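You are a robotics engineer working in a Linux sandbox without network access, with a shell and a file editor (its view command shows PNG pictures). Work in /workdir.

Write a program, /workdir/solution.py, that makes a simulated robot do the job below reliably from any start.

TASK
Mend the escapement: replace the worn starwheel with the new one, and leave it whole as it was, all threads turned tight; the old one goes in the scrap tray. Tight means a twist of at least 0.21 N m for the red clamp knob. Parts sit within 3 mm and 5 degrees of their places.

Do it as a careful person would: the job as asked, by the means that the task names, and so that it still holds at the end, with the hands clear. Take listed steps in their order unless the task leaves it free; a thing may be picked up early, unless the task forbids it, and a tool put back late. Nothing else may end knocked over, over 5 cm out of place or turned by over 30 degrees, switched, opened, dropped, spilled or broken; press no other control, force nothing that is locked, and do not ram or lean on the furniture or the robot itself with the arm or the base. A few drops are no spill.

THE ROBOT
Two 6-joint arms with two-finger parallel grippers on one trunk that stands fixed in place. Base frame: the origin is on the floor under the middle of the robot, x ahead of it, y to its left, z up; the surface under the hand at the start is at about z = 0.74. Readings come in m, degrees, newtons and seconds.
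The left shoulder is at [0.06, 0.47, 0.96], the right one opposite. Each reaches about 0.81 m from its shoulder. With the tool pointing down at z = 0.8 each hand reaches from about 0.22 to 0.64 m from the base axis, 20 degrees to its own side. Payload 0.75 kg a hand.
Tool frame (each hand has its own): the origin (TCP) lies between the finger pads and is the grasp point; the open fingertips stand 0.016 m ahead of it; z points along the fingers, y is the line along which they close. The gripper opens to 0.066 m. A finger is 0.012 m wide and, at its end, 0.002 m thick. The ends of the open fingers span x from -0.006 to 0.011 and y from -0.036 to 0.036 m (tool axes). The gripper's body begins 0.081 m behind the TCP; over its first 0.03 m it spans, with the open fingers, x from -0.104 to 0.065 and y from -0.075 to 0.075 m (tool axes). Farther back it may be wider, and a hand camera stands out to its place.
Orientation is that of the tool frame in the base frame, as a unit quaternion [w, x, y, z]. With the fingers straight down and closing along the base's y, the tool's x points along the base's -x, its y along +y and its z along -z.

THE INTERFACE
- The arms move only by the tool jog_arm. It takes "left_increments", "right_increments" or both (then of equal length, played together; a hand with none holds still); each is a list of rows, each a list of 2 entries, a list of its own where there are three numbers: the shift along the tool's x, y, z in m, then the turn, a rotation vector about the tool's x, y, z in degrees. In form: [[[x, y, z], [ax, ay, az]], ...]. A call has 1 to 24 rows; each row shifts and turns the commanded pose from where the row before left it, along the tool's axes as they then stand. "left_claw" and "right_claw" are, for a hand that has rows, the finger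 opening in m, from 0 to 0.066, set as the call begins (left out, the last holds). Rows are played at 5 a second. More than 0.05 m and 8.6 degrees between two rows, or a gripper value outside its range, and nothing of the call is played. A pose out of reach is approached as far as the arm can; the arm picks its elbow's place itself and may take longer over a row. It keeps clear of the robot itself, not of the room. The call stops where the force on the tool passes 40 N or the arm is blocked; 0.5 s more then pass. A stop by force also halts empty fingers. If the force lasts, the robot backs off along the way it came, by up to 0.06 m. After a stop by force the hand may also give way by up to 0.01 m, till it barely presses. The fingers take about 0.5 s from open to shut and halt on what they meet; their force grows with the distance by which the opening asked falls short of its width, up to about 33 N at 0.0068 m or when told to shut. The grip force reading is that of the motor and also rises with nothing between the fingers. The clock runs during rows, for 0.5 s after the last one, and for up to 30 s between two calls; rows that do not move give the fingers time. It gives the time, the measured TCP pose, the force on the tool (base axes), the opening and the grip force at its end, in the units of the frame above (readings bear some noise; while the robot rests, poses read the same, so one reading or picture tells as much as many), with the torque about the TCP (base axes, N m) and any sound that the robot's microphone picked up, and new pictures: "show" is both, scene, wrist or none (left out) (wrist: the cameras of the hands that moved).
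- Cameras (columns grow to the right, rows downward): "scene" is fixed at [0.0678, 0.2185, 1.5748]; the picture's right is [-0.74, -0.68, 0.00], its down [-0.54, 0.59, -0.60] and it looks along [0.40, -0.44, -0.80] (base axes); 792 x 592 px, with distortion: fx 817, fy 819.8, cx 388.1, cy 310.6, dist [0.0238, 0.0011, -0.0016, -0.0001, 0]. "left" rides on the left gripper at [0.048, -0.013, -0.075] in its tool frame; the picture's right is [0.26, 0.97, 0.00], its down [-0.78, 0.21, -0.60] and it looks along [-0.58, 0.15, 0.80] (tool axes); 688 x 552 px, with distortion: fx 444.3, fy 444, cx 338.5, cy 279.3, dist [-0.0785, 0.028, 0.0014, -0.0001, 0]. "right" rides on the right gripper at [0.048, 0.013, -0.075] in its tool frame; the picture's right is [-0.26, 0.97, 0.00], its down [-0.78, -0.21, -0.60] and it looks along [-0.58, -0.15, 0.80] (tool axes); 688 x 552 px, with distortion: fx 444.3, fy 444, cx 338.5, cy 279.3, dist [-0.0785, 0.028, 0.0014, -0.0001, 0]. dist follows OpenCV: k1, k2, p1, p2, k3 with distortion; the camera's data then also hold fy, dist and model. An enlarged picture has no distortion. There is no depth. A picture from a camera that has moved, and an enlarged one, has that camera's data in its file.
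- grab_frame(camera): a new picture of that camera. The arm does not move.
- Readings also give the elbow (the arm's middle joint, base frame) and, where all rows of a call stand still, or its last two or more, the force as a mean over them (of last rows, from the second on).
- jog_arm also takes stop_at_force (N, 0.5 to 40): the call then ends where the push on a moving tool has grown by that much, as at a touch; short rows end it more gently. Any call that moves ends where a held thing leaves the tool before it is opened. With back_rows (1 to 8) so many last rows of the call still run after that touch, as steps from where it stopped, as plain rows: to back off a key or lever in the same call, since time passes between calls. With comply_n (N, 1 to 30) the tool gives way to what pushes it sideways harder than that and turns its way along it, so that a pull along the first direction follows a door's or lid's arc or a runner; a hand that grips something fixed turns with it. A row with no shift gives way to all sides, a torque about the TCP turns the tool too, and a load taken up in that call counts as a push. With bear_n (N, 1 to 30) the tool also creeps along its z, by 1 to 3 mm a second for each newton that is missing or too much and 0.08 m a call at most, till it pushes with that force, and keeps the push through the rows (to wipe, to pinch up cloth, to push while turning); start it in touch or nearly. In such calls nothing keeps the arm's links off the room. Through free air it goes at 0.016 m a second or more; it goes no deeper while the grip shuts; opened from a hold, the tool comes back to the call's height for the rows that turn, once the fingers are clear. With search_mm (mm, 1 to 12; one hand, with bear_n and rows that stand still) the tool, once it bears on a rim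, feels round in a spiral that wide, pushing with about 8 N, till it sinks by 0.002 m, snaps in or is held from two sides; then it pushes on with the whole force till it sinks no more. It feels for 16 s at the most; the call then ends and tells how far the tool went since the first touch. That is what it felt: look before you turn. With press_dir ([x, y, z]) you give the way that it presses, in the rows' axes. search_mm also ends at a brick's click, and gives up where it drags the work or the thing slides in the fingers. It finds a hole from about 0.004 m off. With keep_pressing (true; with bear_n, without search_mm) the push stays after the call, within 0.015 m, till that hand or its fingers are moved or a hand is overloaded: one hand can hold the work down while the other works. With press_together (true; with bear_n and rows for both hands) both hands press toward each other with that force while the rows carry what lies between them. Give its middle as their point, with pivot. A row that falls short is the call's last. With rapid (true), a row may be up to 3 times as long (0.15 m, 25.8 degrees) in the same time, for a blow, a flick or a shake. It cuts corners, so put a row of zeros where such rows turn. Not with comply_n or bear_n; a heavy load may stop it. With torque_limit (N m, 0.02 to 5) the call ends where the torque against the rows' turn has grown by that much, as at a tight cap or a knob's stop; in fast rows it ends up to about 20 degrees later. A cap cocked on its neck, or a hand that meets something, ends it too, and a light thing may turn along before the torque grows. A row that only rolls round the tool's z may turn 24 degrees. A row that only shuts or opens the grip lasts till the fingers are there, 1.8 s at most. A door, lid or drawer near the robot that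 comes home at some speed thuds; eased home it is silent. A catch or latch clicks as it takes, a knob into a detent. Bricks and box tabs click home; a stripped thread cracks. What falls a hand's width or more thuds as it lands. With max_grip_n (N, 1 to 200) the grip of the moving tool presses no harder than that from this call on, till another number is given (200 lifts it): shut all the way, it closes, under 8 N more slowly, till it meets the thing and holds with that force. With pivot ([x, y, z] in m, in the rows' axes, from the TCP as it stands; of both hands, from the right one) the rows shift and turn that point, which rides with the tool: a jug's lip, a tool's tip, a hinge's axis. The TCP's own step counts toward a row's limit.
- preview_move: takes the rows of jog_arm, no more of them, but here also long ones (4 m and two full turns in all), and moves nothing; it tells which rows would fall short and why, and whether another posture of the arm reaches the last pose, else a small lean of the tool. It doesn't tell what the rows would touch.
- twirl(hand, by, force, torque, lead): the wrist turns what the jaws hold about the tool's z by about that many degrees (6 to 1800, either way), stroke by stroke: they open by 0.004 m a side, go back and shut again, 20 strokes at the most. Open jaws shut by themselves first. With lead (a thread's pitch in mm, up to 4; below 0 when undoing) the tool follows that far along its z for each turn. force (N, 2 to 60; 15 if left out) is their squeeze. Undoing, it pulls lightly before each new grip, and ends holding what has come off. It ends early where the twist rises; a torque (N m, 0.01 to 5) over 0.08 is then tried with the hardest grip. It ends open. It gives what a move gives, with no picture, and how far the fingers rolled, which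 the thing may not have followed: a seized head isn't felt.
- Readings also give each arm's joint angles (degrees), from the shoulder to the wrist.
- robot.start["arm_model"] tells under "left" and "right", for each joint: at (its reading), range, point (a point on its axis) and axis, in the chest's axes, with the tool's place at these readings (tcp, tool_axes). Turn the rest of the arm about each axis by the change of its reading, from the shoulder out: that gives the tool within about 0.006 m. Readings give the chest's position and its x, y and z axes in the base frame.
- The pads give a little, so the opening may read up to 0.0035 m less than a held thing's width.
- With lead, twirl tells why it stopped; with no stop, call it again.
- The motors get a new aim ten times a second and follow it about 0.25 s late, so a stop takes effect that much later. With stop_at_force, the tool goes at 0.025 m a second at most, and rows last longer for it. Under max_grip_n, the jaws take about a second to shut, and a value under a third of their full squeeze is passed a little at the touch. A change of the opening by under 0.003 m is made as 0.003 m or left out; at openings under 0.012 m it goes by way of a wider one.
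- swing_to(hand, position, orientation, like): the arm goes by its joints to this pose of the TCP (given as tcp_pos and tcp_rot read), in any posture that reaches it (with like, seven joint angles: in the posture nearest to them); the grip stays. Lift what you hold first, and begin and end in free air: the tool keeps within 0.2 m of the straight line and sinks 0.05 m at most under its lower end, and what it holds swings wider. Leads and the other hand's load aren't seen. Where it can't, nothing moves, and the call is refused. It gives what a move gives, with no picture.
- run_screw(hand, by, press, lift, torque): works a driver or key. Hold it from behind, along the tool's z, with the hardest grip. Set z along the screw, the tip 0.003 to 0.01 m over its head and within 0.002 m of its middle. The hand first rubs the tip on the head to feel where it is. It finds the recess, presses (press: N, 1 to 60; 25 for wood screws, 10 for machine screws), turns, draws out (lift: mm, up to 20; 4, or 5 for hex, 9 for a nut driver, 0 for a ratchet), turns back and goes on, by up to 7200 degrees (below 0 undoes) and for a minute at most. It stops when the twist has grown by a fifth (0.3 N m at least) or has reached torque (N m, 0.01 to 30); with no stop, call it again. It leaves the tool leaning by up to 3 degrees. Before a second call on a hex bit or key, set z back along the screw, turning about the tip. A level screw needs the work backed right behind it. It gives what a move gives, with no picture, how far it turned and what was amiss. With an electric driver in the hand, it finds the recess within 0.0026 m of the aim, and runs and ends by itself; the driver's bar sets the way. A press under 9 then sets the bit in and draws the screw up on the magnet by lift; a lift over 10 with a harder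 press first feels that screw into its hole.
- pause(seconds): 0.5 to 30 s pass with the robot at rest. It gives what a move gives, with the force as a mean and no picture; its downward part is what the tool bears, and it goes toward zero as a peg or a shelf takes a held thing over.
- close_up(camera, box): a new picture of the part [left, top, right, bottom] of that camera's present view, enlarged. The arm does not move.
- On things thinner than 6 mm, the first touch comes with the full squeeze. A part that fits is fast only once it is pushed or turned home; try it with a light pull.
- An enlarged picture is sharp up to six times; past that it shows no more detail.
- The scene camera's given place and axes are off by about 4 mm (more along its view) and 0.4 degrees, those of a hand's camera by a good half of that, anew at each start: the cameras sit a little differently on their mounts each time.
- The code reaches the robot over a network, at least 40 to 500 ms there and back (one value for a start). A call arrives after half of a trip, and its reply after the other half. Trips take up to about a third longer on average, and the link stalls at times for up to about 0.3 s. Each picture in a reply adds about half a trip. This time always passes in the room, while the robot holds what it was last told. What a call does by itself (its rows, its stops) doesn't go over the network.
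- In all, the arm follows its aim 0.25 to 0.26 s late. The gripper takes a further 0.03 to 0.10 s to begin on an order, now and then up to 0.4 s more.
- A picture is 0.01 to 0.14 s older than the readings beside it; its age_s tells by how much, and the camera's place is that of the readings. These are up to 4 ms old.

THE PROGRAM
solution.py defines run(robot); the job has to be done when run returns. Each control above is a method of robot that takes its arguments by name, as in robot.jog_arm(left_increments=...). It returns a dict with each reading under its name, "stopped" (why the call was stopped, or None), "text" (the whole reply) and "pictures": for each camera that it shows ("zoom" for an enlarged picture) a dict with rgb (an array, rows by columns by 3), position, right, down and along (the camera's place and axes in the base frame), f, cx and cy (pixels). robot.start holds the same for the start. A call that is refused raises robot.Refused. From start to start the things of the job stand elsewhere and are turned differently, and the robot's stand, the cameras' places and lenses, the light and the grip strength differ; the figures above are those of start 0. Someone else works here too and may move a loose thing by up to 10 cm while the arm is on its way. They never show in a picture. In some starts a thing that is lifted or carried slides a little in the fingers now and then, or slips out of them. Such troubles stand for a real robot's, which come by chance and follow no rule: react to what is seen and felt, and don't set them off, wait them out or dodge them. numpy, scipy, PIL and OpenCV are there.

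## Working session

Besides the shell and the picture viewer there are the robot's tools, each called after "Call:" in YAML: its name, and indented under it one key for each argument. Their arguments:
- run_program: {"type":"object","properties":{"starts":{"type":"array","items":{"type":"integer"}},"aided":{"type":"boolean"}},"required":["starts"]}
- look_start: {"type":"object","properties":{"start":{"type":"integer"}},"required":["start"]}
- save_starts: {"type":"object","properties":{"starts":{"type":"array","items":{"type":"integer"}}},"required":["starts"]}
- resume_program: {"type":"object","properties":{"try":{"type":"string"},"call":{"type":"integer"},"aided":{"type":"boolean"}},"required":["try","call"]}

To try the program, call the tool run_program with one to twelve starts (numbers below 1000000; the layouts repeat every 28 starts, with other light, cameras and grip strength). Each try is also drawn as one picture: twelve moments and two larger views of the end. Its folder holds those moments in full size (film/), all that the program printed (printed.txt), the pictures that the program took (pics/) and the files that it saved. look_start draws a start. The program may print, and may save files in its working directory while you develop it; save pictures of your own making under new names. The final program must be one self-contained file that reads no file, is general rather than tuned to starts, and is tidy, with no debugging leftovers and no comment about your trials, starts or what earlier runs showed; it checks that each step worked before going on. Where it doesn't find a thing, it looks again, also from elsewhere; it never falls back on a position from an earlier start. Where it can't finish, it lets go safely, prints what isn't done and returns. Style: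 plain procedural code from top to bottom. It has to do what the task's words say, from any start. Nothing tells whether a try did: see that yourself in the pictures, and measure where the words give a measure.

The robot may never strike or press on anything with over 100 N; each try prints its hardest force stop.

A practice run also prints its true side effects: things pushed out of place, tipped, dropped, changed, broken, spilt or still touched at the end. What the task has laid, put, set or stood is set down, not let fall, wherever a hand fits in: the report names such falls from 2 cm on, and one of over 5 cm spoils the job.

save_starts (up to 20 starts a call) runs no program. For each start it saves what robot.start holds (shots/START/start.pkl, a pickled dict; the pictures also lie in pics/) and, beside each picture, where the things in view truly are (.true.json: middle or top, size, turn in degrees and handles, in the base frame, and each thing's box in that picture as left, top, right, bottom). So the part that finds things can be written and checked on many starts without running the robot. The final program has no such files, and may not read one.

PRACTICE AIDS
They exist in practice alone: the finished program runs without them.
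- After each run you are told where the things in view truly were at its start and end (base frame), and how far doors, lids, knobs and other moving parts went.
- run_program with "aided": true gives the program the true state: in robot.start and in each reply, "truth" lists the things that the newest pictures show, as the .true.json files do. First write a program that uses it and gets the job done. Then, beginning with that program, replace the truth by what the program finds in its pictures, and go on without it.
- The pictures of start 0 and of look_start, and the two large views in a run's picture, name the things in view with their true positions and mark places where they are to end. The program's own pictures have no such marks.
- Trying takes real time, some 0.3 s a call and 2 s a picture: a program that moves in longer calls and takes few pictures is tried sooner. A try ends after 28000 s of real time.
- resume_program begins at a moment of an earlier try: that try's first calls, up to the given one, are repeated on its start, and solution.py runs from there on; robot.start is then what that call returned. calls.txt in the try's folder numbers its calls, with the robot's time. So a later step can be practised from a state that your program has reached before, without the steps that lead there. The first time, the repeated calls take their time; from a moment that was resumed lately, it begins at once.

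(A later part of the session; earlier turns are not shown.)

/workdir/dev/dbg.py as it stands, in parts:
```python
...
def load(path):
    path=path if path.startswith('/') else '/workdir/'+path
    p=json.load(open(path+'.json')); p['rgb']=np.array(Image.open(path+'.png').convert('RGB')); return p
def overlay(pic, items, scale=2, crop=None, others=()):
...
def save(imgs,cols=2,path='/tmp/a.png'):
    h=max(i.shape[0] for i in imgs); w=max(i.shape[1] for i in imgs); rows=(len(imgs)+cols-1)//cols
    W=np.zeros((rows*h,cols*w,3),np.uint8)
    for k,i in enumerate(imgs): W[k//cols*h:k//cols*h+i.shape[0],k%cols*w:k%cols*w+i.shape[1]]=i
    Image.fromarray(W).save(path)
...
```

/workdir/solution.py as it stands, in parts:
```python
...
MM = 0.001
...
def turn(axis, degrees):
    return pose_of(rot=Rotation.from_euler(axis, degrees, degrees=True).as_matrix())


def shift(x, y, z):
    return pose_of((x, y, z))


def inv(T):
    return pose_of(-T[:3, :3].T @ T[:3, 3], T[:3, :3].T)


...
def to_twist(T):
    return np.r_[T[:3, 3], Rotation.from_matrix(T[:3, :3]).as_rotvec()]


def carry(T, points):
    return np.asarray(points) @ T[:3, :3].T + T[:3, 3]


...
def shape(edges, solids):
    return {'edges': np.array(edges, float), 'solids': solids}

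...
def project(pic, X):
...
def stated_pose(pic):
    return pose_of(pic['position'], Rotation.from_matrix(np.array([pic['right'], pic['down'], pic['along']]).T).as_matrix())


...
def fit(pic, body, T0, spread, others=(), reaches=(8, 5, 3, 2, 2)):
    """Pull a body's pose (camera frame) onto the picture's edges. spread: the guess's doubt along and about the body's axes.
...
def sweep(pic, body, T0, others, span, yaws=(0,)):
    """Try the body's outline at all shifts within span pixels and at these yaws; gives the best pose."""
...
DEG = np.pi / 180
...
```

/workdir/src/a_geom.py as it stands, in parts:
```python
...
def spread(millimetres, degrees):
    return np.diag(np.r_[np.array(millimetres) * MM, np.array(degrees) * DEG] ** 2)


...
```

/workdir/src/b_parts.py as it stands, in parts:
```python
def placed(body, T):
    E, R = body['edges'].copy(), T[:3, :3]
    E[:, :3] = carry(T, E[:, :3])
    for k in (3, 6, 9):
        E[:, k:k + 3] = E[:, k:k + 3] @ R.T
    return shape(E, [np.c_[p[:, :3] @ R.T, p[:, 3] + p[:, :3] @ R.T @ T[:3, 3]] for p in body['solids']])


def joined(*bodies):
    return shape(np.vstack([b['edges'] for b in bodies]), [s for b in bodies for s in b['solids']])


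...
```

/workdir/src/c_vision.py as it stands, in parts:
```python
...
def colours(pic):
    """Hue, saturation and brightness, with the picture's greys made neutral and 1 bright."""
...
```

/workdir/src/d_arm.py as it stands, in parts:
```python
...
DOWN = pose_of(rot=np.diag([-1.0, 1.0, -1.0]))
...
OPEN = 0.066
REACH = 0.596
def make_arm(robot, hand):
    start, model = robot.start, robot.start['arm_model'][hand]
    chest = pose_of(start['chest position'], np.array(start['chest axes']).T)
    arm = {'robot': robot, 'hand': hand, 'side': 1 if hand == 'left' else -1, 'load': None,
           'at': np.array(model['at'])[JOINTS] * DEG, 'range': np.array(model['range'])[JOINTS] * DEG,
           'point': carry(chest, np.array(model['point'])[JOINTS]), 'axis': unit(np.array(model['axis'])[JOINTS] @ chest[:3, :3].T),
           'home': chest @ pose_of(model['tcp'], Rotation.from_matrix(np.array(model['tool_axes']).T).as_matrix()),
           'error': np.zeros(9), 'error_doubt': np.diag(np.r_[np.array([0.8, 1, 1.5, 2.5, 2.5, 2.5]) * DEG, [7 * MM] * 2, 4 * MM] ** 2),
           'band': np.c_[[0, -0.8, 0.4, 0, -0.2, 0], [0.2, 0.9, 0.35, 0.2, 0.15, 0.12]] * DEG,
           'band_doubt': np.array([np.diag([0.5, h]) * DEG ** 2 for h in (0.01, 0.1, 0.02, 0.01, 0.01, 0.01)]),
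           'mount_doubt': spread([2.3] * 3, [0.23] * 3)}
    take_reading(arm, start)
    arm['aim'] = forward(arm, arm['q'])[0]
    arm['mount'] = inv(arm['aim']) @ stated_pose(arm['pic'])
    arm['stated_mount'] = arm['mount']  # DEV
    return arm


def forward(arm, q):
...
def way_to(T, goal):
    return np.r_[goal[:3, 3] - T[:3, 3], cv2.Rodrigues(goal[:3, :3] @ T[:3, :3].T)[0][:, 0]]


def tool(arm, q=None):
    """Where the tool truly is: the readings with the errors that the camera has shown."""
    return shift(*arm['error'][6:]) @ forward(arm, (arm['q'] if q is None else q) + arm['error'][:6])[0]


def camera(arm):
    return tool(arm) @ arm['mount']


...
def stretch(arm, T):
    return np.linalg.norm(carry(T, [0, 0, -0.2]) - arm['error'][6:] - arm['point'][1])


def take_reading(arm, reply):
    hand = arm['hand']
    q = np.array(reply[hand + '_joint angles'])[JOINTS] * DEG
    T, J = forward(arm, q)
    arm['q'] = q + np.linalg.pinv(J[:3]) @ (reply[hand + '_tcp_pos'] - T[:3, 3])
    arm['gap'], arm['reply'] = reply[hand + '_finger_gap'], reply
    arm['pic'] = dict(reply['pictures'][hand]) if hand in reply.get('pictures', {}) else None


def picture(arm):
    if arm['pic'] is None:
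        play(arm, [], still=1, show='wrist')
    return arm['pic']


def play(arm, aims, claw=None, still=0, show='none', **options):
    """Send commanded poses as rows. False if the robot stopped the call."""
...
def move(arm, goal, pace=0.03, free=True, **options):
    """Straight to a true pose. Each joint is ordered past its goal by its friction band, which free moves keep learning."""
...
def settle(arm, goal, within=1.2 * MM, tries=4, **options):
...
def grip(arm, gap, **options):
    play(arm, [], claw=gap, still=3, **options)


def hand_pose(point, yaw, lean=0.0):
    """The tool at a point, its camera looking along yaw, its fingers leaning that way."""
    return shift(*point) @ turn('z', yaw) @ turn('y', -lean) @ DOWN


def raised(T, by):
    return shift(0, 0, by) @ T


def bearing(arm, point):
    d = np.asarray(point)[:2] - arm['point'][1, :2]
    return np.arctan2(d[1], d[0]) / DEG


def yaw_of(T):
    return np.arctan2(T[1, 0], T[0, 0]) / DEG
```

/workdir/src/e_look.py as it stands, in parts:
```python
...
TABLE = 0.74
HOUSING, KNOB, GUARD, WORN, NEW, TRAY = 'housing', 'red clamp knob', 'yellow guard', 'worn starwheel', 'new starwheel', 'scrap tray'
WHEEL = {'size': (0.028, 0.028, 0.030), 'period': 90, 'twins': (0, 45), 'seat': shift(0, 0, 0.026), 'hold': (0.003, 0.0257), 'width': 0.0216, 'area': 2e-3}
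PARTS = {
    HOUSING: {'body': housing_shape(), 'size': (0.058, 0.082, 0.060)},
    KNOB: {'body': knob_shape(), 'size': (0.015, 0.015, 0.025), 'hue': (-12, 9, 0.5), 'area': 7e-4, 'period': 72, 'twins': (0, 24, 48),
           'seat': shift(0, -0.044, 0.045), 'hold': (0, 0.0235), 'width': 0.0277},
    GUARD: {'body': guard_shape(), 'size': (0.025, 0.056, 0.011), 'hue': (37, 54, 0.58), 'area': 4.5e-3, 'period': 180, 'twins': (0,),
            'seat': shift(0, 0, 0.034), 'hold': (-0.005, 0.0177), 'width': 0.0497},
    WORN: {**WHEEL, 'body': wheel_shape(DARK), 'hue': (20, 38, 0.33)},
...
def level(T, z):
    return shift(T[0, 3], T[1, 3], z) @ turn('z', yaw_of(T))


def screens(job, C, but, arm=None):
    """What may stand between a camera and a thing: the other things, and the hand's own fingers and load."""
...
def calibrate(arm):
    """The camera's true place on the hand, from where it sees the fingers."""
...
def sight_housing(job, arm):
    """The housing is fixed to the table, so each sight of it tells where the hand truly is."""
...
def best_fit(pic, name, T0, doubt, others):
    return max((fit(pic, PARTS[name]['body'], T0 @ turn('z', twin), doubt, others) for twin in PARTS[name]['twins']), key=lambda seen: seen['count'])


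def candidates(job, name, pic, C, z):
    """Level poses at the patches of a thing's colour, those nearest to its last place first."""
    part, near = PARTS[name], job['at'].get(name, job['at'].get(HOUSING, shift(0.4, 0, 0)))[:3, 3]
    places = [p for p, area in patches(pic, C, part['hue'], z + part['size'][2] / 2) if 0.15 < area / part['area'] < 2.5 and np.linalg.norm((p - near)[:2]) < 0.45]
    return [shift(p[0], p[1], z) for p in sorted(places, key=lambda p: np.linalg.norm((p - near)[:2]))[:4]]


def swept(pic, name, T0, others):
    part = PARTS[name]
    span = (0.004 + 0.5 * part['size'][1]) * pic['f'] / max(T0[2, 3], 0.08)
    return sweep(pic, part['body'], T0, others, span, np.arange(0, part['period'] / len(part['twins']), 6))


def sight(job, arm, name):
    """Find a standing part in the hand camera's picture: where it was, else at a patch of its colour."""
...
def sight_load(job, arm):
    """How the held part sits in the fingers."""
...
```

```bash
cd /workdir; cat > src/f_survey.py <<'EOF'


def park(job, arm):
    if not arm['parked']:
        go(job, arm, hand_pose((0.25, 0.34 * arm['side'], TABLE + 0.25), -50 * arm['side']))
        arm['parked'] = True


def call_in(job, arm):
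    """One hand works at a time; the other waits aside."""
    park(job, job['arms'][arm is job['arms'][0]])
    arm['parked'] = False


def scene_view(job):
    pic = dict(job['robot'].grab_frame(camera='scene')['pictures']['scene'])
    return pic, job['scene']


def views(job):
    """Pictures of the table with their cameras' poses: the fixed camera's first, then the free hands' from above."""
    free = [arm for arm in job['arms'] if not arm['load']]
    for arm in free:
        park(job, arm)
    yield *scene_view(job), None
    for x, y, yaw in ((0.28, 0.06, -10), (0.28, 0.24, -10), (0.42, 0.2, -90)):
        for arm in free:
            call_in(job, arm)
            go(job, arm, hand_pose((x, y * arm['side'], TABLE + 0.22), yaw * arm['side'], -8))
            if HOUSING in job['at']:
                sight_housing(job, arm)
            yield picture(arm), camera(arm), arm


def find_housing(job):
    body = joined(PARTS[HOUSING]['body'], *[placed(PARTS[name]['body'], PARTS[name]['seat']) for name in job['seated']])
    for pic, C, arm in views(job):
        for W in candidates(job, GUARD, pic, C, TABLE + 0.04):
            T0 = inv(C) @ level(W, TABLE)
            others = screens(job, C, [], arm)
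            T0 = sweep(pic, body, T0, others, 0.035 * pic['f'] / T0[2, 3], range(0, 360, 6))
            seen = fit(pic, body, T0, spread([15] * 3, [4, 4, 6] if arm else [0.5, 0.5, 6]), others)
            note('   find housing', tw(C @ seen['pose']), seen['share'], seen['count'])  # DEV
            if seen['share'] > 0.55 and seen['count'] > 150:
                W = job['at'][HOUSING] = level(C @ seen['pose'], TABLE)
                job['at'].update({name: W @ PARTS[name]['seat'] for name in job['seated']})
                if not arm:
                    job['scene'] = shift(*(W - C @ seen['pose'])[:3, 3]) @ C
                    map_table(job, pic, job['scene'])
                return pic if not arm else None
    raise RuntimeError('the escapement was not found')


def spot_in(job, name, pic, C, arm):
    others = screens(job, C, [name], arm)
    for W in candidates(job, name, pic, C, TABLE):
        seen = best_fit(pic, name, swept(pic, name, inv(C) @ W, others), spread([8, 8, 6], [2, 2, 10]), others)
        note('   find', name, tw(C @ seen['pose']), seen['share'], seen['count'])  # DEV
        if seen['share'] > 0.55 and seen['count'] > 30:
            job['at'][name] = level(C @ seen['pose'], TABLE)
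            return True
    return False


def find(job, name):
    for pic, C, arm in views(job):
        if spot_in(job, name, pic, C, arm):
            return
    raise RuntimeError(f'the {name} was not found')


CELL = 0.0025
GRID = np.stack(np.meshgrid(np.arange(0.1, 0.7, CELL), np.arange(-0.45, 0.5, CELL), TABLE, indexing='ij'), -1)[:, :, 0]


def gap_to(job, name, points):
    """The distance from points on the table to a thing's footprint."""
    size, p = np.array(PARTS[name]['size'][:2]), np.abs(carry(inv(job['at'][name]), points)[..., :2])
    return np.linalg.norm(p, axis=-1) - size[0] if size[0] == size[1] else np.linalg.norm((p - size).clip(0), axis=-1)


def map_table(job, pic, C):
    """Mark the cells in which a picture shows the plain table top that surrounds the housing."""
    X = carry(inv(C), GRID.reshape(-1, 3))
    uv = project(pic, X).reshape(*GRID.shape[:2], 2).astype(np.float32)
    _, saturation, bright = cv2.split(cv2.remap(colours(pic), uv, None, cv2.INTER_NEAREST))
    bright = cv2.GaussianBlur(bright, (0, 0), 0.8)
    ring = (np.abs(gap_to(job, HOUSING, GRID) - 0.04) < 0.02) & (saturation < 0.15) & (bright > 0.6)
    if ring.sum() > 300:
        bright /= np.median(bright[ring])
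        even = cv2.morphologyEx(bright, cv2.MORPH_GRADIENT, np.ones((3, 3))) < 0.1
        plain = even & (saturation < 0.15) & (np.abs(bright - 1) < 0.3) & (X[:, 2] > 0.05).reshape(even.shape)
        labels = cv2.connectedComponents(plain.astype(np.uint8), connectivity=4)[1]
        touching = np.bincount(labels[ring & plain], minlength=labels.max() + 1) > 40
        job['table'] |= cv2.morphologyEx(touching[labels].astype(np.uint8), cv2.MORPH_CLOSE, np.ones((5, 5))) > 0


def free_spots(job, name):
    """Level poses on the bare table with room for a part and the fingers, the handiest first."""
    W, size = job['at'][HOUSING], PARTS[name]['size']
    room = cv2.distanceTransform(job['table'].astype(np.uint8), cv2.DIST_L2, 5) * CELL + 0.008
    for other in job['at']:
        if other != name:
            room = np.minimum(room, gap_to(job, other, GRID) - 0.006)
    spots = []
    for yaw in (0, 90) if name == GUARD else (0,):
        along = np.round((W @ turn('z', yaw))[:2, 1] * (size[1] - size[0]) / CELL).astype(int)
        spare = np.min([np.roll(room, k * along, (0, 1)) for k in (-1, 0, 1)], 0) - size[0] - 0.016
        cost = np.linalg.norm(GRID - W[:3, 3], axis=-1) + 0.6 * (GRID[..., 0] - W[0, 3] + 0.05).clip(0) - 3 * spare.clip(None, 0.015) + yaw / 3000
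        spots += [(c, shift(*p) @ turn('z', yaw_of(W) + yaw)) for c, p in zip(cost[::4, ::4][spare[::4, ::4] > 0], GRID[::4, ::4][spare[::4, ::4] > 0])]
    return [T for _, T in sorted(spots, key=lambda spot: spot[0])]
EOF
cat > src/g_hands.py <<'EOF'

# ---------------------------------------------------------------- handling


def part_pose(arm):
    return tool(arm) @ arm['hold']


def go(job, arm, goal):
    """Up, across and down: over everything on the way, and no higher than that needs."""
    here = tool(arm)
    if np.linalg.norm((goal - here)[:2, 3]) > 0.015 or abs(way_to(here, goal)[5]) > 20 * DEG:
        path = np.linspace(here[:3, 3], goal[:3, 3], 20)
        width, hang = (PARTS[arm['load']]['size'][1] + 0.02, here[2, 3] - part_pose(arm)[2, 3]) if arm['load'] else (0.07, 0.03)
        tops = [T[2, 3] + PARTS[name]['size'][2] for name, T in job['at'].items() if gap_to(job, name, path).min() < width]
        height = max([TABLE + 0.025, *tops]) + hang + 0.014
        for via in (here, goal):
            if via[2, 3] < height - 0.003:
                travel(arm, raised(via, height - via[2, 3]))
            elif via is goal and here[2, 3] > goal[2, 3] + 0.05:
                travel(arm, raised(via, 0.03))
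    travel(arm, goal)


def travel(arm, goal):
    if not move(arm, goal):
        raise RuntimeError(f"the {arm['hand']} hand met something on its way")


def grasp_pose(name, W, yaw, lean):
    x, z, height = PARTS[name]['hold']
    return hand_pose(carry(W, [0, 0, height]), yaw, lean) @ shift(-x, 0, -z)


def strain(arm, T):
    """How awkward a pose is for an arm; infinite where it, or the air above it, is out of reach."""
    twist = abs((yaw_of(T @ DOWN) - bearing(arm, T[:3, 3]) + 180) % 360 - 180)
    far = max(stretch(arm, T), stretch(arm, raised(T, 0.035)))
    return np.inf if far > REACH or twist > 150 else twist / 30 + max(0, far - 0.57) * 150


def plan(job, name, goals, arms=None):
    """The easiest hand, grasp and goal for taking a part from where it is to one of these places."""
    W, part, options = job['at'][name], PARTS[name], []
    for arm in arms or job['arms']:
        yaws = yaw_of(W) + np.array([90, -90]) if name == GUARD else bearing(arm, W[:3, 3]) + np.arange(-60, 61, 15)
        for yaw, lean in [(yaw, lean) for yaw in yaws for lean in ((0, 5, 10, 15) if name in (WORN, NEW) else (0,))]:
            T = grasp_pose(name, W, yaw, lean)
            if strain(arm, T) < np.inf:
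                options += [(strain(arm, T) + strain(arm, goal @ inv(W) @ T) + lean / 4, arm, yaw, lean, goal) for goal in goals]
    best = min(options, key=lambda option: option[0], default=(np.inf,))
    return best[1:] if best[0] < np.inf else None


def holding(arm, name):
    return abs(arm['gap'] - PARTS[name]['width'] + 0.001) < 0.003


def take_hold(job, arm, name, yaw, lean):
    """Come down on a part in steps, looking at each. False if it is not where it was, or the fingers miss it."""
    call_in(job, arm)
    first = job['at'][name]
    opening = min(OPEN, PARTS[name]['width'] + 0.016)

    def goal():
        turned = (yaw_of(job['at'][name]) - yaw_of(first) + 90) % 180 - 90 if name == GUARD else 0
        return grasp_pose(name, job['at'][name], yaw + turned, lean)
    go(job, arm, raised(goal(), 0.06))
    grip(arm, opening, show='wrist')
    calibrate(arm)
    for height in (0.035, 0.022, 0):
        seen = sight_housing(job, arm)
        if not sight(job, arm, name) and not (seen and name in job['seated']):
            return False
        if np.linalg.norm((job['at'][name] - first)[:2, 3]) > 0.03:
            return False
        if not settle(arm, raised(goal(), height), 2 * MM if height else 1 * MM):
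            note('   not settled')  # DEV
    sight_housing(job, arm)  # DEV
    sight(job, arm, name)  # DEV
    note('   grasp miss', way_to(tool(arm), goal())[:3] / MM, way_to(tool(arm), goal())[3:] / DEG)  # DEV
    grip(arm, 0)
    say(arm, '   gripped')  # DEV
    arm['hold'] = inv(tool(arm)) @ job['at'][name]
    arm['hold'][1, 3] = 0
    return holding(arm, name)


def relax(arm):
    """Stop pushing: order each joint to where it is."""
    play(arm, [forward(arm, arm['q'] + arm['band'][:, 0])[0]])


def lift(job, arm, name, by):
    arm['load'], start = name, tool(arm)
    del job['at'][name]
    job['seated'].discard(name)
    for height in (0.4 * by, by):
        move(arm, raised(start, height), pace=0.006, free=False)
        say(arm, '   lifted')  # DEV
    return sight_load(job, arm)


def lower(arm, goal, most=0.012):
    """Down past a pose until something bears the load; gives how far above the pose that was."""
    for past in np.arange(0.004, most + MM, 0.004):
        move(arm, raised(goal, -past), pace=0.006, free=False)
        above = tool(arm)[2, 3] - goal[2, 3]
        note('      lower', past, way_to(tool(arm), goal)[:3] / MM, arm['reply'][arm['hand'] + '_force'])  # DEV
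        if above + past > 0.003:
            break
    relax(arm)
    return above


def let_go(job, arm):
    name, W = arm['load'], part_pose(arm)
    grip(arm, min(OPEN, PARTS[name]['width'] + 0.014))
    arm['load'] = None
    job['at'][name] = level(W, W[2, 3])
    move(arm, raised(tool(arm), 0.035), pace=0.012)


def set_down(job, arm, W):
    name = arm['load']
    go(job, arm, raised(W @ inv(arm['hold']), 0.025))
    sight_housing(job, arm)
    sight_load(job, arm)
    settle(arm, raised(W @ inv(arm['hold']), 0.010), 3 * MM)
    above = lower(arm, W @ inv(arm['hold']), 0.016)
    note('   set down', name, above / MM)  # DEV
    let_go(job, arm)
    job['at'][name][2, 3] = W[2, 3]
    return sight(job, arm, name)


def roll_of(arm):
    return arm['q'][5] * forward(arm, arm['q'])[1][5, 5] / DEG


def roll(arm, to, **options):
    """Turn the last joint alone, counter-clockwise from above as the angle grows."""
    by = to - roll_of(arm)
    return play(arm, [arm['aim'] @ turn('z', -by * k / 2) for k in (1, 2)], **options)
EOF
cat > src/h_task.py <<'EOF'

# ---------------------------------------------------------------- the job


def unscrew(job, arm):
    for stroke in range(14):
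        roll(arm, 160)
        say(arm, 'stroke')  # DEV
        sight_housing(job, arm)  # DEV
        start = tool(arm)
        move(arm, raised(start, 0.008), pace=0.004, free=False)
        say(arm, '  pulled')  # DEV
        note('   rise', (tool(arm) - start)[:3, 3] / MM)  # DEV
        if tool(arm)[2, 3] - start[2, 3] > 0.005:
            return
        relax(arm)
        grip(arm, 0.042)
        roll(arm, -160)
        sight_housing(job, arm)
        sight(job, arm, KNOB)
        settle(arm, grasp_pose(KNOB, job['at'][KNOB], yaw_of(tool(arm) @ DOWN), 0), 1 * MM)
        grip(arm, 0)
        say(arm, '  gripped')  # DEV


def first_plan(job, name, spots):
    for W in spots[:200]:
        found = plan(job, name, [W])
        if found:
            return found


def run(robot):
    job = {'robot': robot, 'arms': [make_arm(robot, hand) for hand in ('left', 'right')], 'at': {}, 'seated': {KNOB, GUARD, WORN},
           'scene': stated_pose(robot.start['pictures']['scene']), 'table': np.zeros(GRID.shape[:2], bool)}
    begin(job)  # DEV
    pic = find_housing(job)
    for name in (NEW, TRAY):
        if not (pic and spot_in(job, name, pic, job['scene'], None)):
            find(job, name)
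    check(job, 'found')
    arm, yaw, lean, W = first_plan(job, KNOB, free_spots(job, KNOB))
    note(arm['hand'], yaw, lean, tw(W))
    note(take_hold(job, arm, KNOB, yaw, lean))
    check(job, 'knob held')
    unscrew(job, arm)
    note(lift(job, arm, KNOB, 0.016))
    check(job, 'knob off')
    W = W @ turn('z', yaw_of(part_pose(arm)) - roll_of(arm))
    note(set_down(job, arm, W))
    check(job, 'knob down')
    arm, yaw, lean, W = first_plan(job, GUARD, free_spots(job, GUARD))
    note(arm['hand'], yaw, lean, tw(W))
    note(take_hold(job, arm, GUARD, yaw, lean))
    note(lift(job, arm, GUARD, 0.035))
    note(set_down(job, arm, W))
    check(job, 'guard down')
    arm, yaw, lean, W = plan(job, WORN, [raised(job['at'][TRAY], 0.004) @ turn('z', a) for a in range(0, 360, 15)])
    note(arm['hand'], yaw, lean, tw(W))
    note(take_hold(job, arm, WORN, yaw, lean))
    note(lift(job, arm, WORN, 0.035))
    note(set_down(job, arm, W))
    check(job, 'worn down')
    E = job['at'][HOUSING][:3, 3]
    for yaw, lean, up in ((0, 0, 0.09), (60, 25, 0.07), (120, 0, 0.07), (0, 35, 0.06), (-50, 0, 0.075)):
        go(job, arm, hand_pose(E + (0, 0, up), yaw, lean))
        sight_housing(job, arm)
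        zoom(job, arm, E + (0, 0, 0.035), 170)
    finish(job)
EOF
cat > src/dev_hooks.py <<'EOF'

import pickle
np.set_printoptions(precision=2, suppress=True, linewidth=200, legacy='1.25')
LOG, CALLS, COUNT = [], [], [0]
def note(*a): print(*[round(float(x), 3) if isinstance(x, float) else x for x in a])
def remark(arm):
    r = arm['reply']; h = arm['hand']
    CALLS.append({'hand': h, 'time': r['time'], 'q': arm['q'].copy(), 'aim': arm.get('dev_aim'), 'force': r[h + '_force'], 'torque': r[h + '_wrist_torque'], 'gap': arm['gap'], 'load': arm['load'], 'stopped': r['stopped']})
    extra = [l for l in r['text'].split('\n') if l and not l.startswith(('left', 'right', 'chest', 'time', 'picture', 'Picture'))]
    if extra or r['stopped']: print('   !!', r['time'], h, r['stopped'], extra)
def tw(T):
    v = to_twist(T); return np.round(np.r_[v[:3] * 1000, np.degrees(v[3:])], 2)
def say(arm, tag):
    r = arm['reply']; h = arm['hand']
    print(tag, 't', r['time'], 'tool', tool(arm)[:3, 3] * 1000, 'J', r[h + '_joint angles'], 'F', r[h + '_force'], r[h + '_wrist_torque'], 'gap', r[h + '_finger_gap'], r[h + '_grip_force'])
def log(arm, name, seen, change, good):
    print('   see', arm['reply']['time'], name, change, round(seen['share'], 2), seen['count'], '' if good else 'BAD')
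    LOG.append({'hand': arm['hand'], 'time': arm['reply']['time'], 'name': name, 'seen': seen, 'q': arm['q'].copy(), 'gap': arm['gap'], 'mount': arm['mount'].copy(), 'good': good,
                'position': list(arm['pic']['position']), 'age': arm['pic']['age_s'], 'load': arm['load'], 'hold': arm.get('hold'), 'at': dict(JOB['at']), 'camera': camera(arm)})
class Counted:
    def __init__(self, robot): self.robot, self.start, self.Refused = robot, robot.start, robot.Refused
    def __getattr__(self, name):
        def call(**k):
            COUNT[0] += 1
            return getattr(self.robot, name)(**k)
        return call
def begin(job):
    global JOB
    JOB = job
    job['robot'] = Counted(job['robot'])
    for arm in job['arms']: arm['robot'] = job['robot']
def state_of(job):
    s = {k: v for k, v in job.items() if k not in ('robot', 'arms')}
    s['arms'] = [{k: v for k, v in a.items() if k not in ('robot', 'pic', 'reply')} for a in job['arms']]
    return s
def check(job, tag):
    print('=====', tag, 'call', COUNT[0], {n: np.r_[T[:3, 3] * 1000, yaw_of(T)].round(1).tolist() for n, T in job['at'].items()})
    pickle.dump(state_of(job), open(f'state_{COUNT[0]}.pkl', 'wb'))
    finish(job)
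def finish(job):
    pickle.dump({'log': LOG, 'calls': CALLS, 'state': state_of(job)}, open('log.pkl', 'wb'))
def zoom(job, arm, P, half):
    pic = picture(arm); u, v = project(pic, carry(inv(camera(arm)), [P]))[0]
    u = int(np.clip(u, half * 1.25, 688 - half * 1.25)); v = int(np.clip(v, half, 552 - half))
    job['robot'].close_up(camera=arm['hand'], box=[int(u - half * 1.25), v - half, int(u + half * 1.25), v + half])
EOF
python - <<'EOF'
s=open('/workdir/src/e_look.py').read()
s=s.replace("'hold': (0.003, 0.0257)","'hold': (0.003, 0.008, 0.018)").replace("'hold': (0, 0.0235)","'hold': (0, 0.0047, 0.0188)").replace("'hold': (-0.005, 0.0177)","'hold': (-0.005, 0.012, 0.0055)")
open('/workdir/src/e_look.py','w').write(s)
s=open('/workdir/src/d_arm.py').read()
s=s.replace("'load': None,","'load': None, 'parked': False,")
s=s.replace("        take_reading(arm, reply)\n","        take_reading(arm, reply)\n        arm['dev_aim'] = T if k + 24 >= len(rows) else None  # DEV\n")
open('/workdir/src/d_arm.py','w').write(s)
EOF
cat > dev/build.py <<'EOF'
import sys, glob
# build.py [final] [task file]
final = 'final' in sys.argv
task = [a for a in sys.argv[1:] if a.endswith('.py')]
files = sorted(f for f in glob.glob('/workdir/src/[a-z]_*.py'))
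text = ''.join(open(f).read() for f in files)
if final:
    text = ''.join(l for l in text.splitlines(True) if not l.rstrip().endswith('# DEV'))
else:
    text += open('/workdir/src/dev_hooks.py').read() + ''.join('\n' + open(t).read() for t in task)
open('/workdir/solution.py', 'w').write(text)
compile(text, 'solution.py', 'exec')
print(len(text.splitlines()), 'lines')
EOF
cat > dev/all.py <<'EOF'
import glob as _g
for _f in sorted(_g.glob('/workdir/src/[a-z]_*.py')): exec(compile(open(_f).read(),_f,'exec'))
exec(open('/workdir/src/dev_hooks.py').read()); exec(open('/workdir/dev/dbg.py').read())
EOF
cat > /tmp/t2.py <<'EOF'
exec(open('/workdir/dev/all.py').read())
import time,sys
imgs=[]
for s in range(28):
    pic=load(f'shots/{s}/pics/000_scene'); C=stated_pose(pic)
    job={'at':{},'seated':{KNOB,GUARD,WORN},'scene':C,'table':np.zeros(GRID.shape[:2],bool)}
    def views(job): yield pic,C,None
    th={t['name']:t for t in json.load(open(f'shots/{s}/pics/000_scene.true.json'))['things']}
    print(s,[(n,th[n]['centre'][:2],th[n]['yaw']) for n in (GUARD,NEW,TRAY) if n in th]); t=time.time()
    try: find_housing(job)
    except RuntimeError as e: print(e); continue
    for n in (NEW,TRAY): spot_in(job,n,pic,job['scene'],None)
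    im=np.repeat(job['table'][...,None]*np.uint8(160),3,2).copy()
    for n in (KNOB,GUARD):
        sp=free_spots(job,n)
        if sp: job['at'][n]=sp[0]
    for n,c in ((HOUSING,(255,255,255)),(NEW,(0,255,0)),(TRAY,(255,128,0)),(KNOB,(255,0,0)),(GUARD,(255,255,0))):
        if n in job['at']: im[gap_to(job,n,GRID)<=0]=c
    imgs.append(np.ascontiguousarray(im[::-1,::-1])); cv2.putText(imgs[-1],str(s),(5,20),0,.6,(255,0,255))
save(imgs,5)
EOF
python /tmp/t2.py
```

```text
0 [('yellow guard', [0.44, -0.03], -90.0), ('new starwheel', [0.46, 0.106], -98.0), ('scrap tray', [0.462, -0.225], -118.0)]
   find housing [442.34 -35.94 730.09  -0.16  -0.69   0.21] 0.67 616
   find new starwheel [461.36 101.97 741.23  -0.06  -0.08  82.11] 0.678 132
   find scrap tray [ 468.33 -237.74  731.57    1.37    0.45   61.73] 0.9 160
1 [('yellow guard', [0.39, 0.02], -90.0), ('new starwheel', [0.228, 0.185], 125.0), ('scrap tray', [0.462, -0.189], -111.0)]
   find housing [384.37  23.28 735.44  -0.03  -0.3    0.17] 0.566 518
   find new starwheel [223.96 158.35 722.33  -0.68   0.5   40.59] 0.284 50
   find scrap tray [ 441.58 -190.23  745.52   -0.12   -3.53  160.27] 0.35 56
2 [('yellow guard', [0.44, -0.08], -90.0), ('new starwheel', [0.47, 0.09], -20.0), ('scrap tray', [0.496, -0.322], -129.0)]
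   find housing [450.96 -67.48 732.03   0.21  -0.77   0.37] 0.717 572
   find new starwheel [465.35 112.89 759.32   0.99  -0.05  44.06] 0.187 34
   find new starwheel [ 742.92 -287.55  753.49   -0.08   -0.94   82.19] 0.27 49
   find scrap tray [ 506.54 -315.51  744.32   -0.93    1.08   51.56] 0.975 132
3 [('yellow guard', [0.39, -0.03], -90.0), ('new starwheel', [0.234, 0.065], -160.0), ('scrap tray', [0.374, -0.21], -108.0)]
   find housing [393.44 -31.23 727.92  -0.04  -0.28  -0.06] 0.793 742
   find new starwheel [236.49  63.27 741.99  -0.72   0.42  19.52] 0.776 148
   find scrap tray [ 377.16 -211.84  740.12    0.28   -0.34   73.02] 0.4 80
4 [('yellow guard', [0.39, -0.08], -90.0), ('new starwheel', [0.408, 0.091], -76.0), ('scrap tray', [0.381, -0.271], -62.0)]
   find housing [392.92 -75.19 731.3    0.28  -0.57   0.43] 0.715 624
   find new starwheel [387.18  80.69 737.04  -0.52   0.03  -3.01] 0.257 50
   find new starwheel [ 642.08 -253.19  733.34    0.57    0.38   88.12] 0.26 58
   find scrap tray [ 386.3  -264.98  735.55   -2.09   -0.35  117.31] 0.683 132
5 [('yellow guard', [0.44, 0.02], -90.0), ('new starwheel', [0.385, 0.174], 128.0), ('scrap tray', [0.497, -0.174], -82.0)]
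   find housing [447.77  23.44 735.53  -0.49  -0.72   0.12] 0.793 686
   find new starwheel [386.26 180.15 743.99  -0.15   0.16  37.86] 0.787 157
   find scrap tray [ 511.28 -176.16  735.39    0.38   -1.3    99.24] 0.883 144
6 [('yellow guard', [0.44, 0.02], -90.0), ('new starwheel', [0.279, 0.078], -25.0), ('scrap tray', [0.516, -0.191], -79.0)]
   find housing [444.42  17.53 731.93  -0.34  -0.6   -0.12] 0.806 739
   find new starwheel [280.97  78.18 741.99   0.5    0.07  19.36] 0.819 162
   find scrap tray [ 521.   -195.78  738.79    1.16   -1.99  101.73] 0.725 128
7 [('yellow guard', [0.39, 0.02], -90.0), ('new starwheel', [0.277, 0.152], -173.0), ('scrap tray', [0.417, -0.195], 155.0)]
   find housing [389.94  23.12 736.72  -0.59  -0.39   0.3 ] 0.793 726
   find new starwheel [274.68 156.94 741.4    0.23  -0.17   7.19] 0.893 169
   find scrap tray [ 337.61 -179.05  724.79    1.28    0.84   89.77] 0.15 21
8 [('yellow guard', [0.49, 0.12], -90.0), ('new starwheel', [0.457, 0.286], 156.0), ('scrap tray', [0.556, -0.119], -83.0)]
   find housing [488.44 132.41 735.86   0.41  -0.09   0.06] 0.805 709
   find new starwheel [438.64 304.3  760.55   1.23   0.39  23.6 ] 0.135 40
   find new starwheel [796.72 -95.96 720.03  -0.39   1.44  52.48] 0.243 56
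   find scrap tray [ 555.02 -110.18  739.1     0.19   -0.88   96.82] 0.583 120
9 [('yellow guard', [0.39, 0.12], -90.0), ('new starwheel', [0.405, 0.264], -126.0), ('scrap tray', [0.511, -0.072], -92.0)]
   find housing [399.   120.81 734.1   -0.39  -0.65  -0.05] 0.833 661
   find new starwheel [408.91 269.02 744.32  -0.01  -0.29  54.79] 0.779 155
   find scrap tray [526.5  -76.76 736.65   0.15  -1.05  89.62] 0.892 140
10 [('yellow guard', [0.39, 0.02], -90.0), ('new starwheel', [0.397, 0.203], 132.0), ('scrap tray', [0.435, -0.208], -63.0)]
   find housing [395.43  24.97 743.03   0.67  -0.86   0.23] 0.837 666
   find new starwheel [398.79 206.5  744.28   0.36  -0.24  42.01] 0.75 154
   find scrap tray [ 438.6  -206.26  741.45    0.8     1.47  116.77] 0.958 140
11 [('yellow guard', [0.44, -0.03], -90.0), ('new starwheel', [0.454, 0.121], -143.0), ('scrap tray', [0.433, -0.22], -120.0)]
   find housing [448.3  -16.86 732.69   0.1   -0.72   0.27] 0.769 681
   find new starwheel [467.2  127.58 753.25   1.82  -0.21  42.19] 0.307 70
   find scrap tray [ 441.79 -207.23  740.86   -0.44    1.71   60.17] 0.95 144
12 [('yellow guard', [0.39, 0.02], -90.0), ('new starwheel', [0.298, -0.095], -138.0), ('scrap tray', [0.494, -0.165], -91.0)]
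   find housing [394.2   33.3  734.44   0.61  -0.46   0.07] 0.756 672
   find new starwheel [301.2  -85.19 741.79  -0.45  -0.03  42.65] 0.81 159
   find scrap tray [ 502.06 -148.2   731.09    2.78   -0.98   90.17] 0.767 143
13 [('yellow guard', [0.49, 0.12], -90.0), ('new starwheel', [0.382, 0.275], -41.0), ('scrap tray', [0.554, -0.096], -84.0)]
   find housing [495.08 117.76 732.86  -0.66  -0.42   0.11] 0.885 803
   find new starwheel [384.92 274.41 739.7    0.11  -0.1    4.27] 0.822 163
   find scrap tray [ 563.45 -105.61  734.45    0.58   -0.55   96.3 ] 0.767 139
14 [('yellow guard', [0.39, 0.02], -90.0), ('new starwheel', [0.306, 0.097], -126.0), ('scrap tray', [0.524, -0.153], -72.0)]
   find housing [388.24  10.06 728.1   -0.48  -0.3    0.13] 0.725 718
   find new starwheel [303.47  87.95 741.     0.23   0.18  53.43] 0.909 167
   find scrap tray [ 524.68 -165.77  738.87    1.63   -2.4   108.92] 0.733 119
15 [('yellow guard', [0.39, 0.12], -90.0), ('new starwheel', [0.403, 0.314], 50.0), ('scrap tray', [0.402, -0.078], 10.0)]
   find housing [396.73 114.26 733.53   0.03  -0.43   0.06] 0.515 474
   find housing [ 336.3  -209.03  729.37    0.08    0.57  -90.27] 0.127 93
   find housing [ 652.64 -173.89  715.15   -0.5     2.07 -169.37] 0.232 173
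the escapement was not found
16 [('yellow guard', [0.44, 0.07], -90.0), ('new starwheel', [0.51, 0.25], 35.0), ('scrap tray', [0.498, -0.157], -78.0)]
   find housing [438.76  57.3  731.38  -0.66   0.03   0.29] 0.867 753
   find new starwheel [505.94 243.47 743.96   0.09   0.6   34.27] 0.713 152
   find scrap tray [ 497.81 -170.15  742.11    1.77   -1.16  102.73] 0.967 133
17 [('yellow guard', [0.34, 0.07], -90.0), ('new starwheel', [0.292, -0.052], 155.0), ('scrap tray', [0.453, -0.097], -62.0)]
   find housing [341.45  53.15 727.92  -0.57  -0.27  -0.01] 0.767 704
   find new starwheel [291.91 -65.79 743.94   0.1    0.74  64.66] 0.773 160
   find scrap tray [ 453.8  -114.06  742.07    2.04    0.26  117.47] 0.967 156
18 [('yellow guard', [0.44, -0.08], -90.0), ('new starwheel', [0.277, -0.016], -132.0), ('scrap tray', [0.52, -0.266], -111.0)]
   find housing [443.68 -71.44 718.46  -0.15  -0.3   -0.16] 0.678 603
   find new starwheel [264.11  -5.54 757.24   0.93   0.24  11.83] 0.133 29
   find new starwheel [ 732.1  -339.    753.36    0.63   -0.54    0.16] 0.297 55
   find scrap tray [ 528.1  -252.69  735.5    -0.08    1.75   69.3 ] 0.958 150
19 [('yellow guard', [0.44, -0.03], -90.0), ('new starwheel', [0.375, 0.105], 65.0), ('scrap tray', [0.468, -0.224], -66.0)]
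   find housing [440.43 -21.94 731.13   0.5   -0.37   0.34] 0.872 768
   find new starwheel [370.31  94.19 728.83  -0.67   0.33  18.77] 0.24 40
   find new starwheel [ 726.98 -216.68  726.22   -0.9     1.7    11.24] 0.224 61
   find scrap tray [ 470.13 -215.65  737.05    0.19   -1.28  114.46] 0.825 150
20 [('yellow guard', [0.44, -0.03], -90.0), ('new starwheel', [0.478, 0.131], -14.0), ('scrap tray', [0.429, -0.25], -94.0)]
   find housing [443.58 -52.81 734.06  -0.67  -0.22   0.02] 0.809 703
   find new starwheel [480.07 115.99 744.29   0.07   0.36  75.21] 0.744 152
   find scrap tray [ 432.81 -277.04  740.71    0.64   -1.52   86.65] 0.75 121
21 [('yellow guard', [0.44, 0.02], -90.0), ('new starwheel', [0.268, 0.122], -83.0), ('scrap tray', [0.416, -0.206], -50.0)]
   find housing [444.26  16.2  724.99  -0.53  -0.08   0.19] 0.737 616
   find new starwheel [270.77 120.73 743.31   0.42  -0.06   7.8 ] 0.802 168
22 [('yellow guard', [0.44, -0.03], -90.0), ('new starwheel', [0.301, 0.142], -74.0)]
   find housing [444.48 -20.35 736.67   0.16  -0.8    0.18] 0.698 633
   find new starwheel [287.   151.77 758.63   1.18   0.54  21.43] 0.227 44
   find new starwheel [ 764.53 -267.24  753.41    0.62   -0.67   -3.06] 0.257 55
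   find scrap tray [ 523.11 -238.83  740.14   -1.49   -0.02   80.8 ] 0.842 146
23 [('yellow guard', [0.44, 0.12], -90.0), ('new starwheel', [0.285, 0.152], 157.0), ('scrap tray', [0.457, -0.082], -122.0)]
   find housing [438.78 114.91 734.45  -0.73  -0.47  -0.15] 0.822 657
   find new starwheel [280.16 151.09 743.87  -0.15  -0.    22.19] 0.787 158
   find scrap tray [459.17 -96.2  735.27  -0.47   0.91  58.25] 0.85 138
24 [('yellow guard', [0.34, -0.03], -90.0), ('new starwheel', [0.432, 0.117], 150.0), ('scrap tray', [0.342, -0.261], -65.0)]
   find housing [351.29 -20.26 729.02   0.11  -0.49  -0.38] 0.693 573
   find new starwheel [430.83 134.2  757.09   1.1   -0.81  35.27] 0.187 33
   find new starwheel [ 633.78 -256.5   754.87   -0.15   -1.49   41.81] 0.227 44
   find scrap tray [ 353.7  -250.13  736.08    1.51   -1.42  114.52] 0.9 150
25 [('yellow guard', [0.34, 0.02], -90.0), ('new starwheel', [0.246, 0.109], -126.0), ('scrap tray', [0.434, -0.184], -80.0)]
   find housing [340.48  20.81 734.15  -0.53  -0.44  -0.09] 0.713 665
   find new starwheel [264.77 109.57 756.29  -0.2   -1.12   3.43] 0.267 43
   find scrap tray [ 434.88 -185.03  740.54    1.95   -2.13  101.26] 0.642 102
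26 [('yellow guard', [0.34, -0.03], -90.0), ('new starwheel', [0.357, 0.146], 87.0), ('scrap tray', [0.37, -0.219], -77.0)]
   find housing [ 595.85 -158.48  745.51    0.16   -0.57  -31.58] 0.198 214
   find housing [ 581.6  -315.4   715.99   -0.29   -1.76 -177.14] 0.237 266
   find housing [ 741.26 -221.15  748.36    0.87   -0.02  -20.71] 0.215 252
   find housing [ 525.48 -386.36  759.73   -0.35   -1.68  129.87] 0.187 194
the escapement was not found
27 [('yellow guard', [0.44, -0.03], -90.0), ('new starwheel', [0.551, 0.062], 156.0), ('scrap tray', [0.5, -0.207], -61.0)]
   find housing [439.67 -28.37 740.04   0.62  -0.21   0.04] 0.873 778
   find new starwheel [550.17  60.22 743.93   0.19  -0.15  65.94] 0.88 162
   find scrap tray [ 500.75 -205.25  736.13   -1.88   -0.56  118.46] 0.75 137
```

View /tmp/a.png

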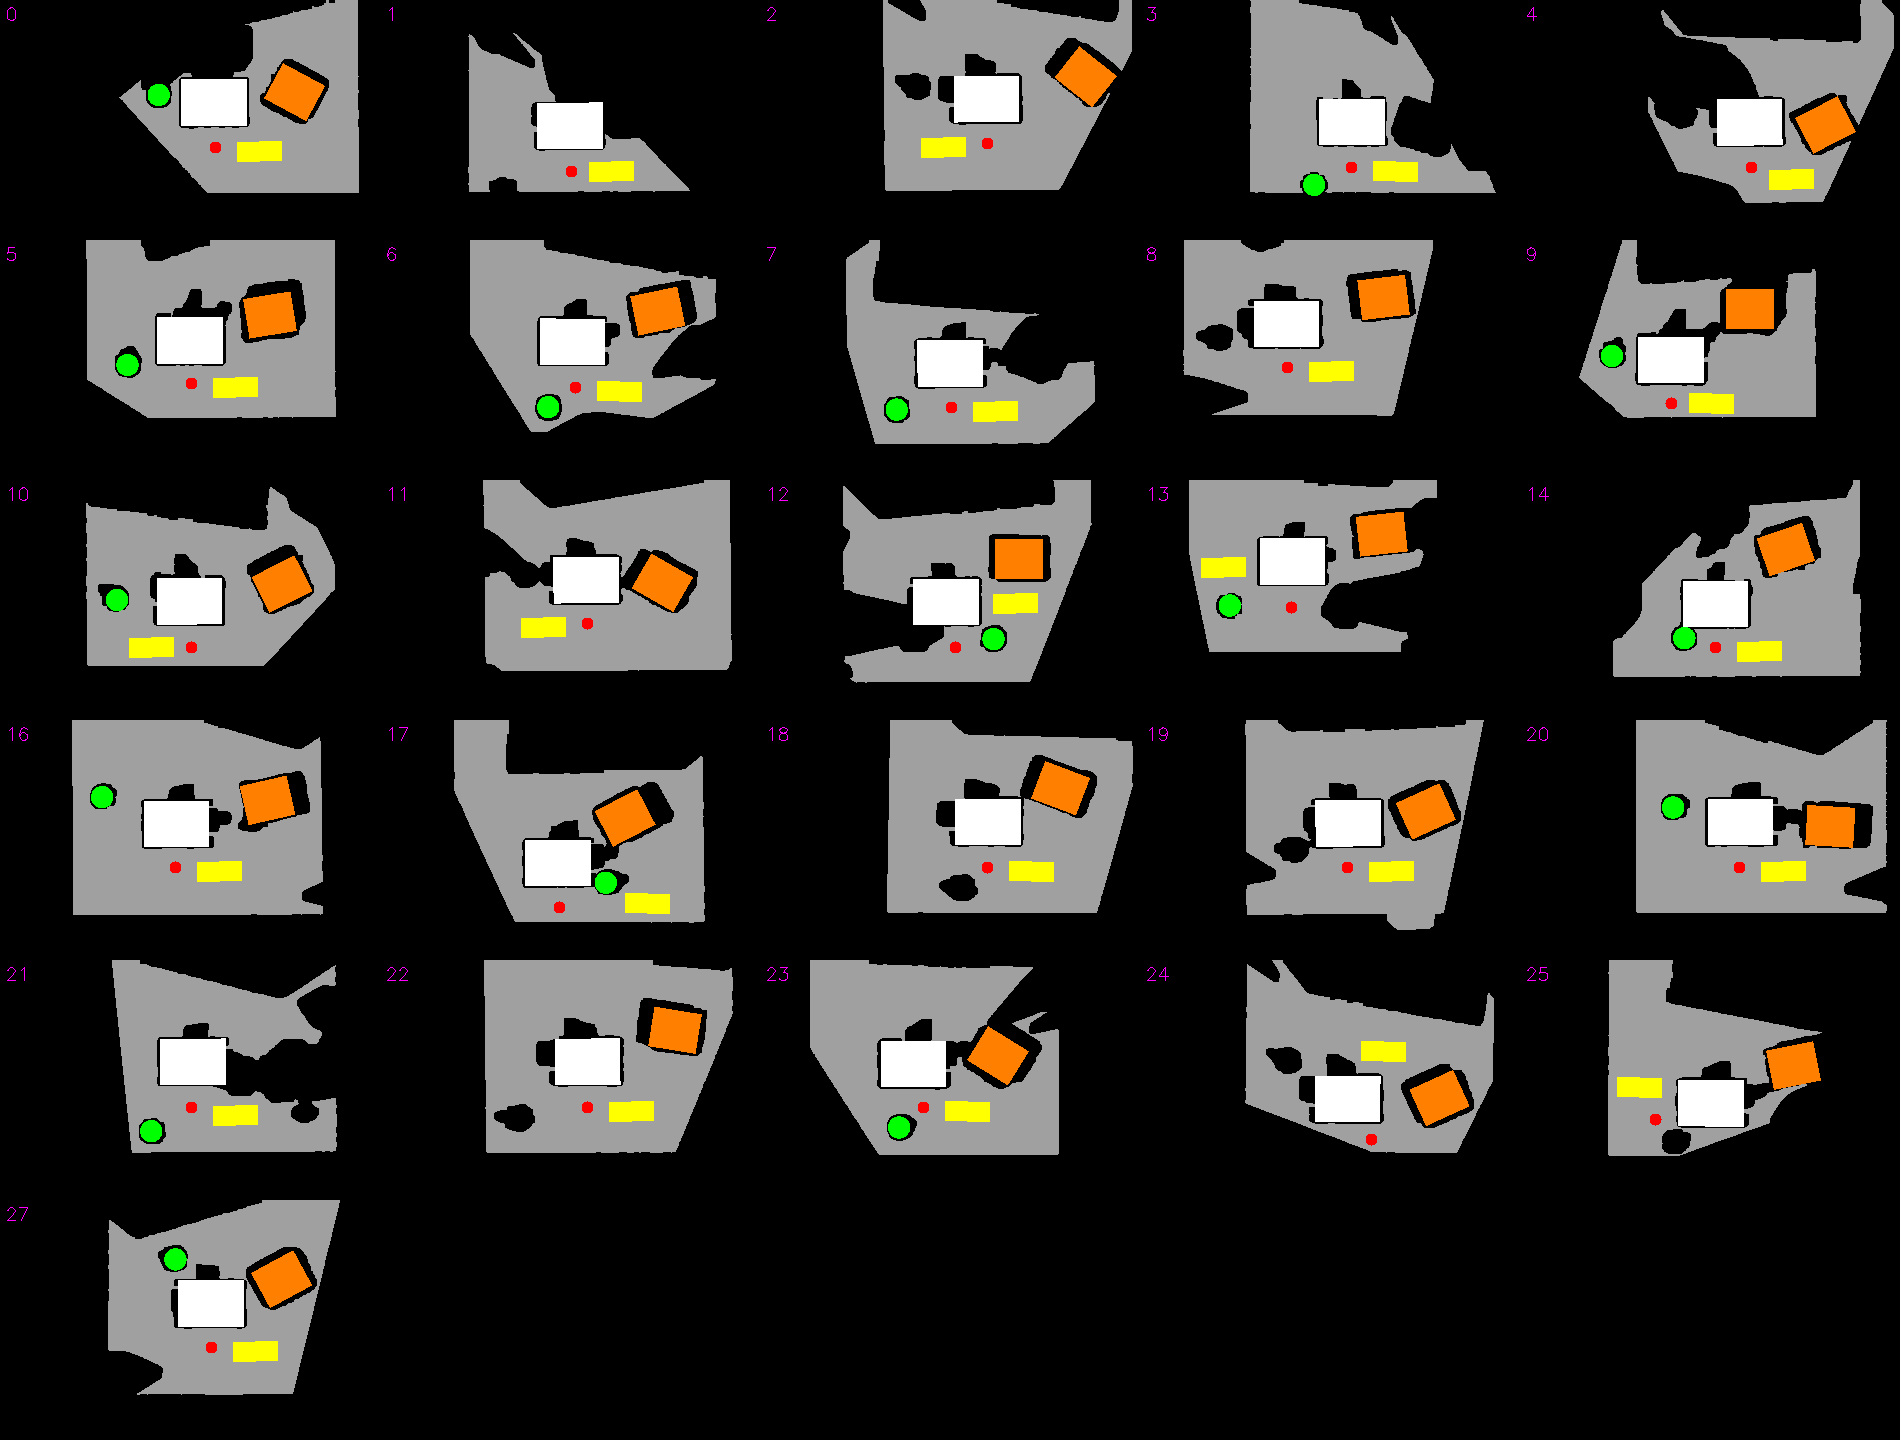

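```bash
cd /workdir; cat > /tmp/t3.py <<'EOF'
exec(open('/workdir/dev/all.py').read())
imgs=[]
for s in (2,4,8,11,18,19,22,24):
    pic=load(f'shots/{s}/pics/000_scene'); C=stated_pose(pic)
    W=candidates({'at':{}},NEW,pic,C,TABLE)[0]; T0=inv(C)@W; T1=swept(pic,NEW,T0,())
    u,v=project(pic,T0[None,:3,3])[0]
    for T in (T0,T1): imgs.append(overlay(pic,[(PARTS[NEW]['body'],T)],4,(max(0,u-50),max(0,v-50),u+50,v+50)))
save(imgs,4)
EOF
python /tmp/t3.py
```

```text
(no output)
```

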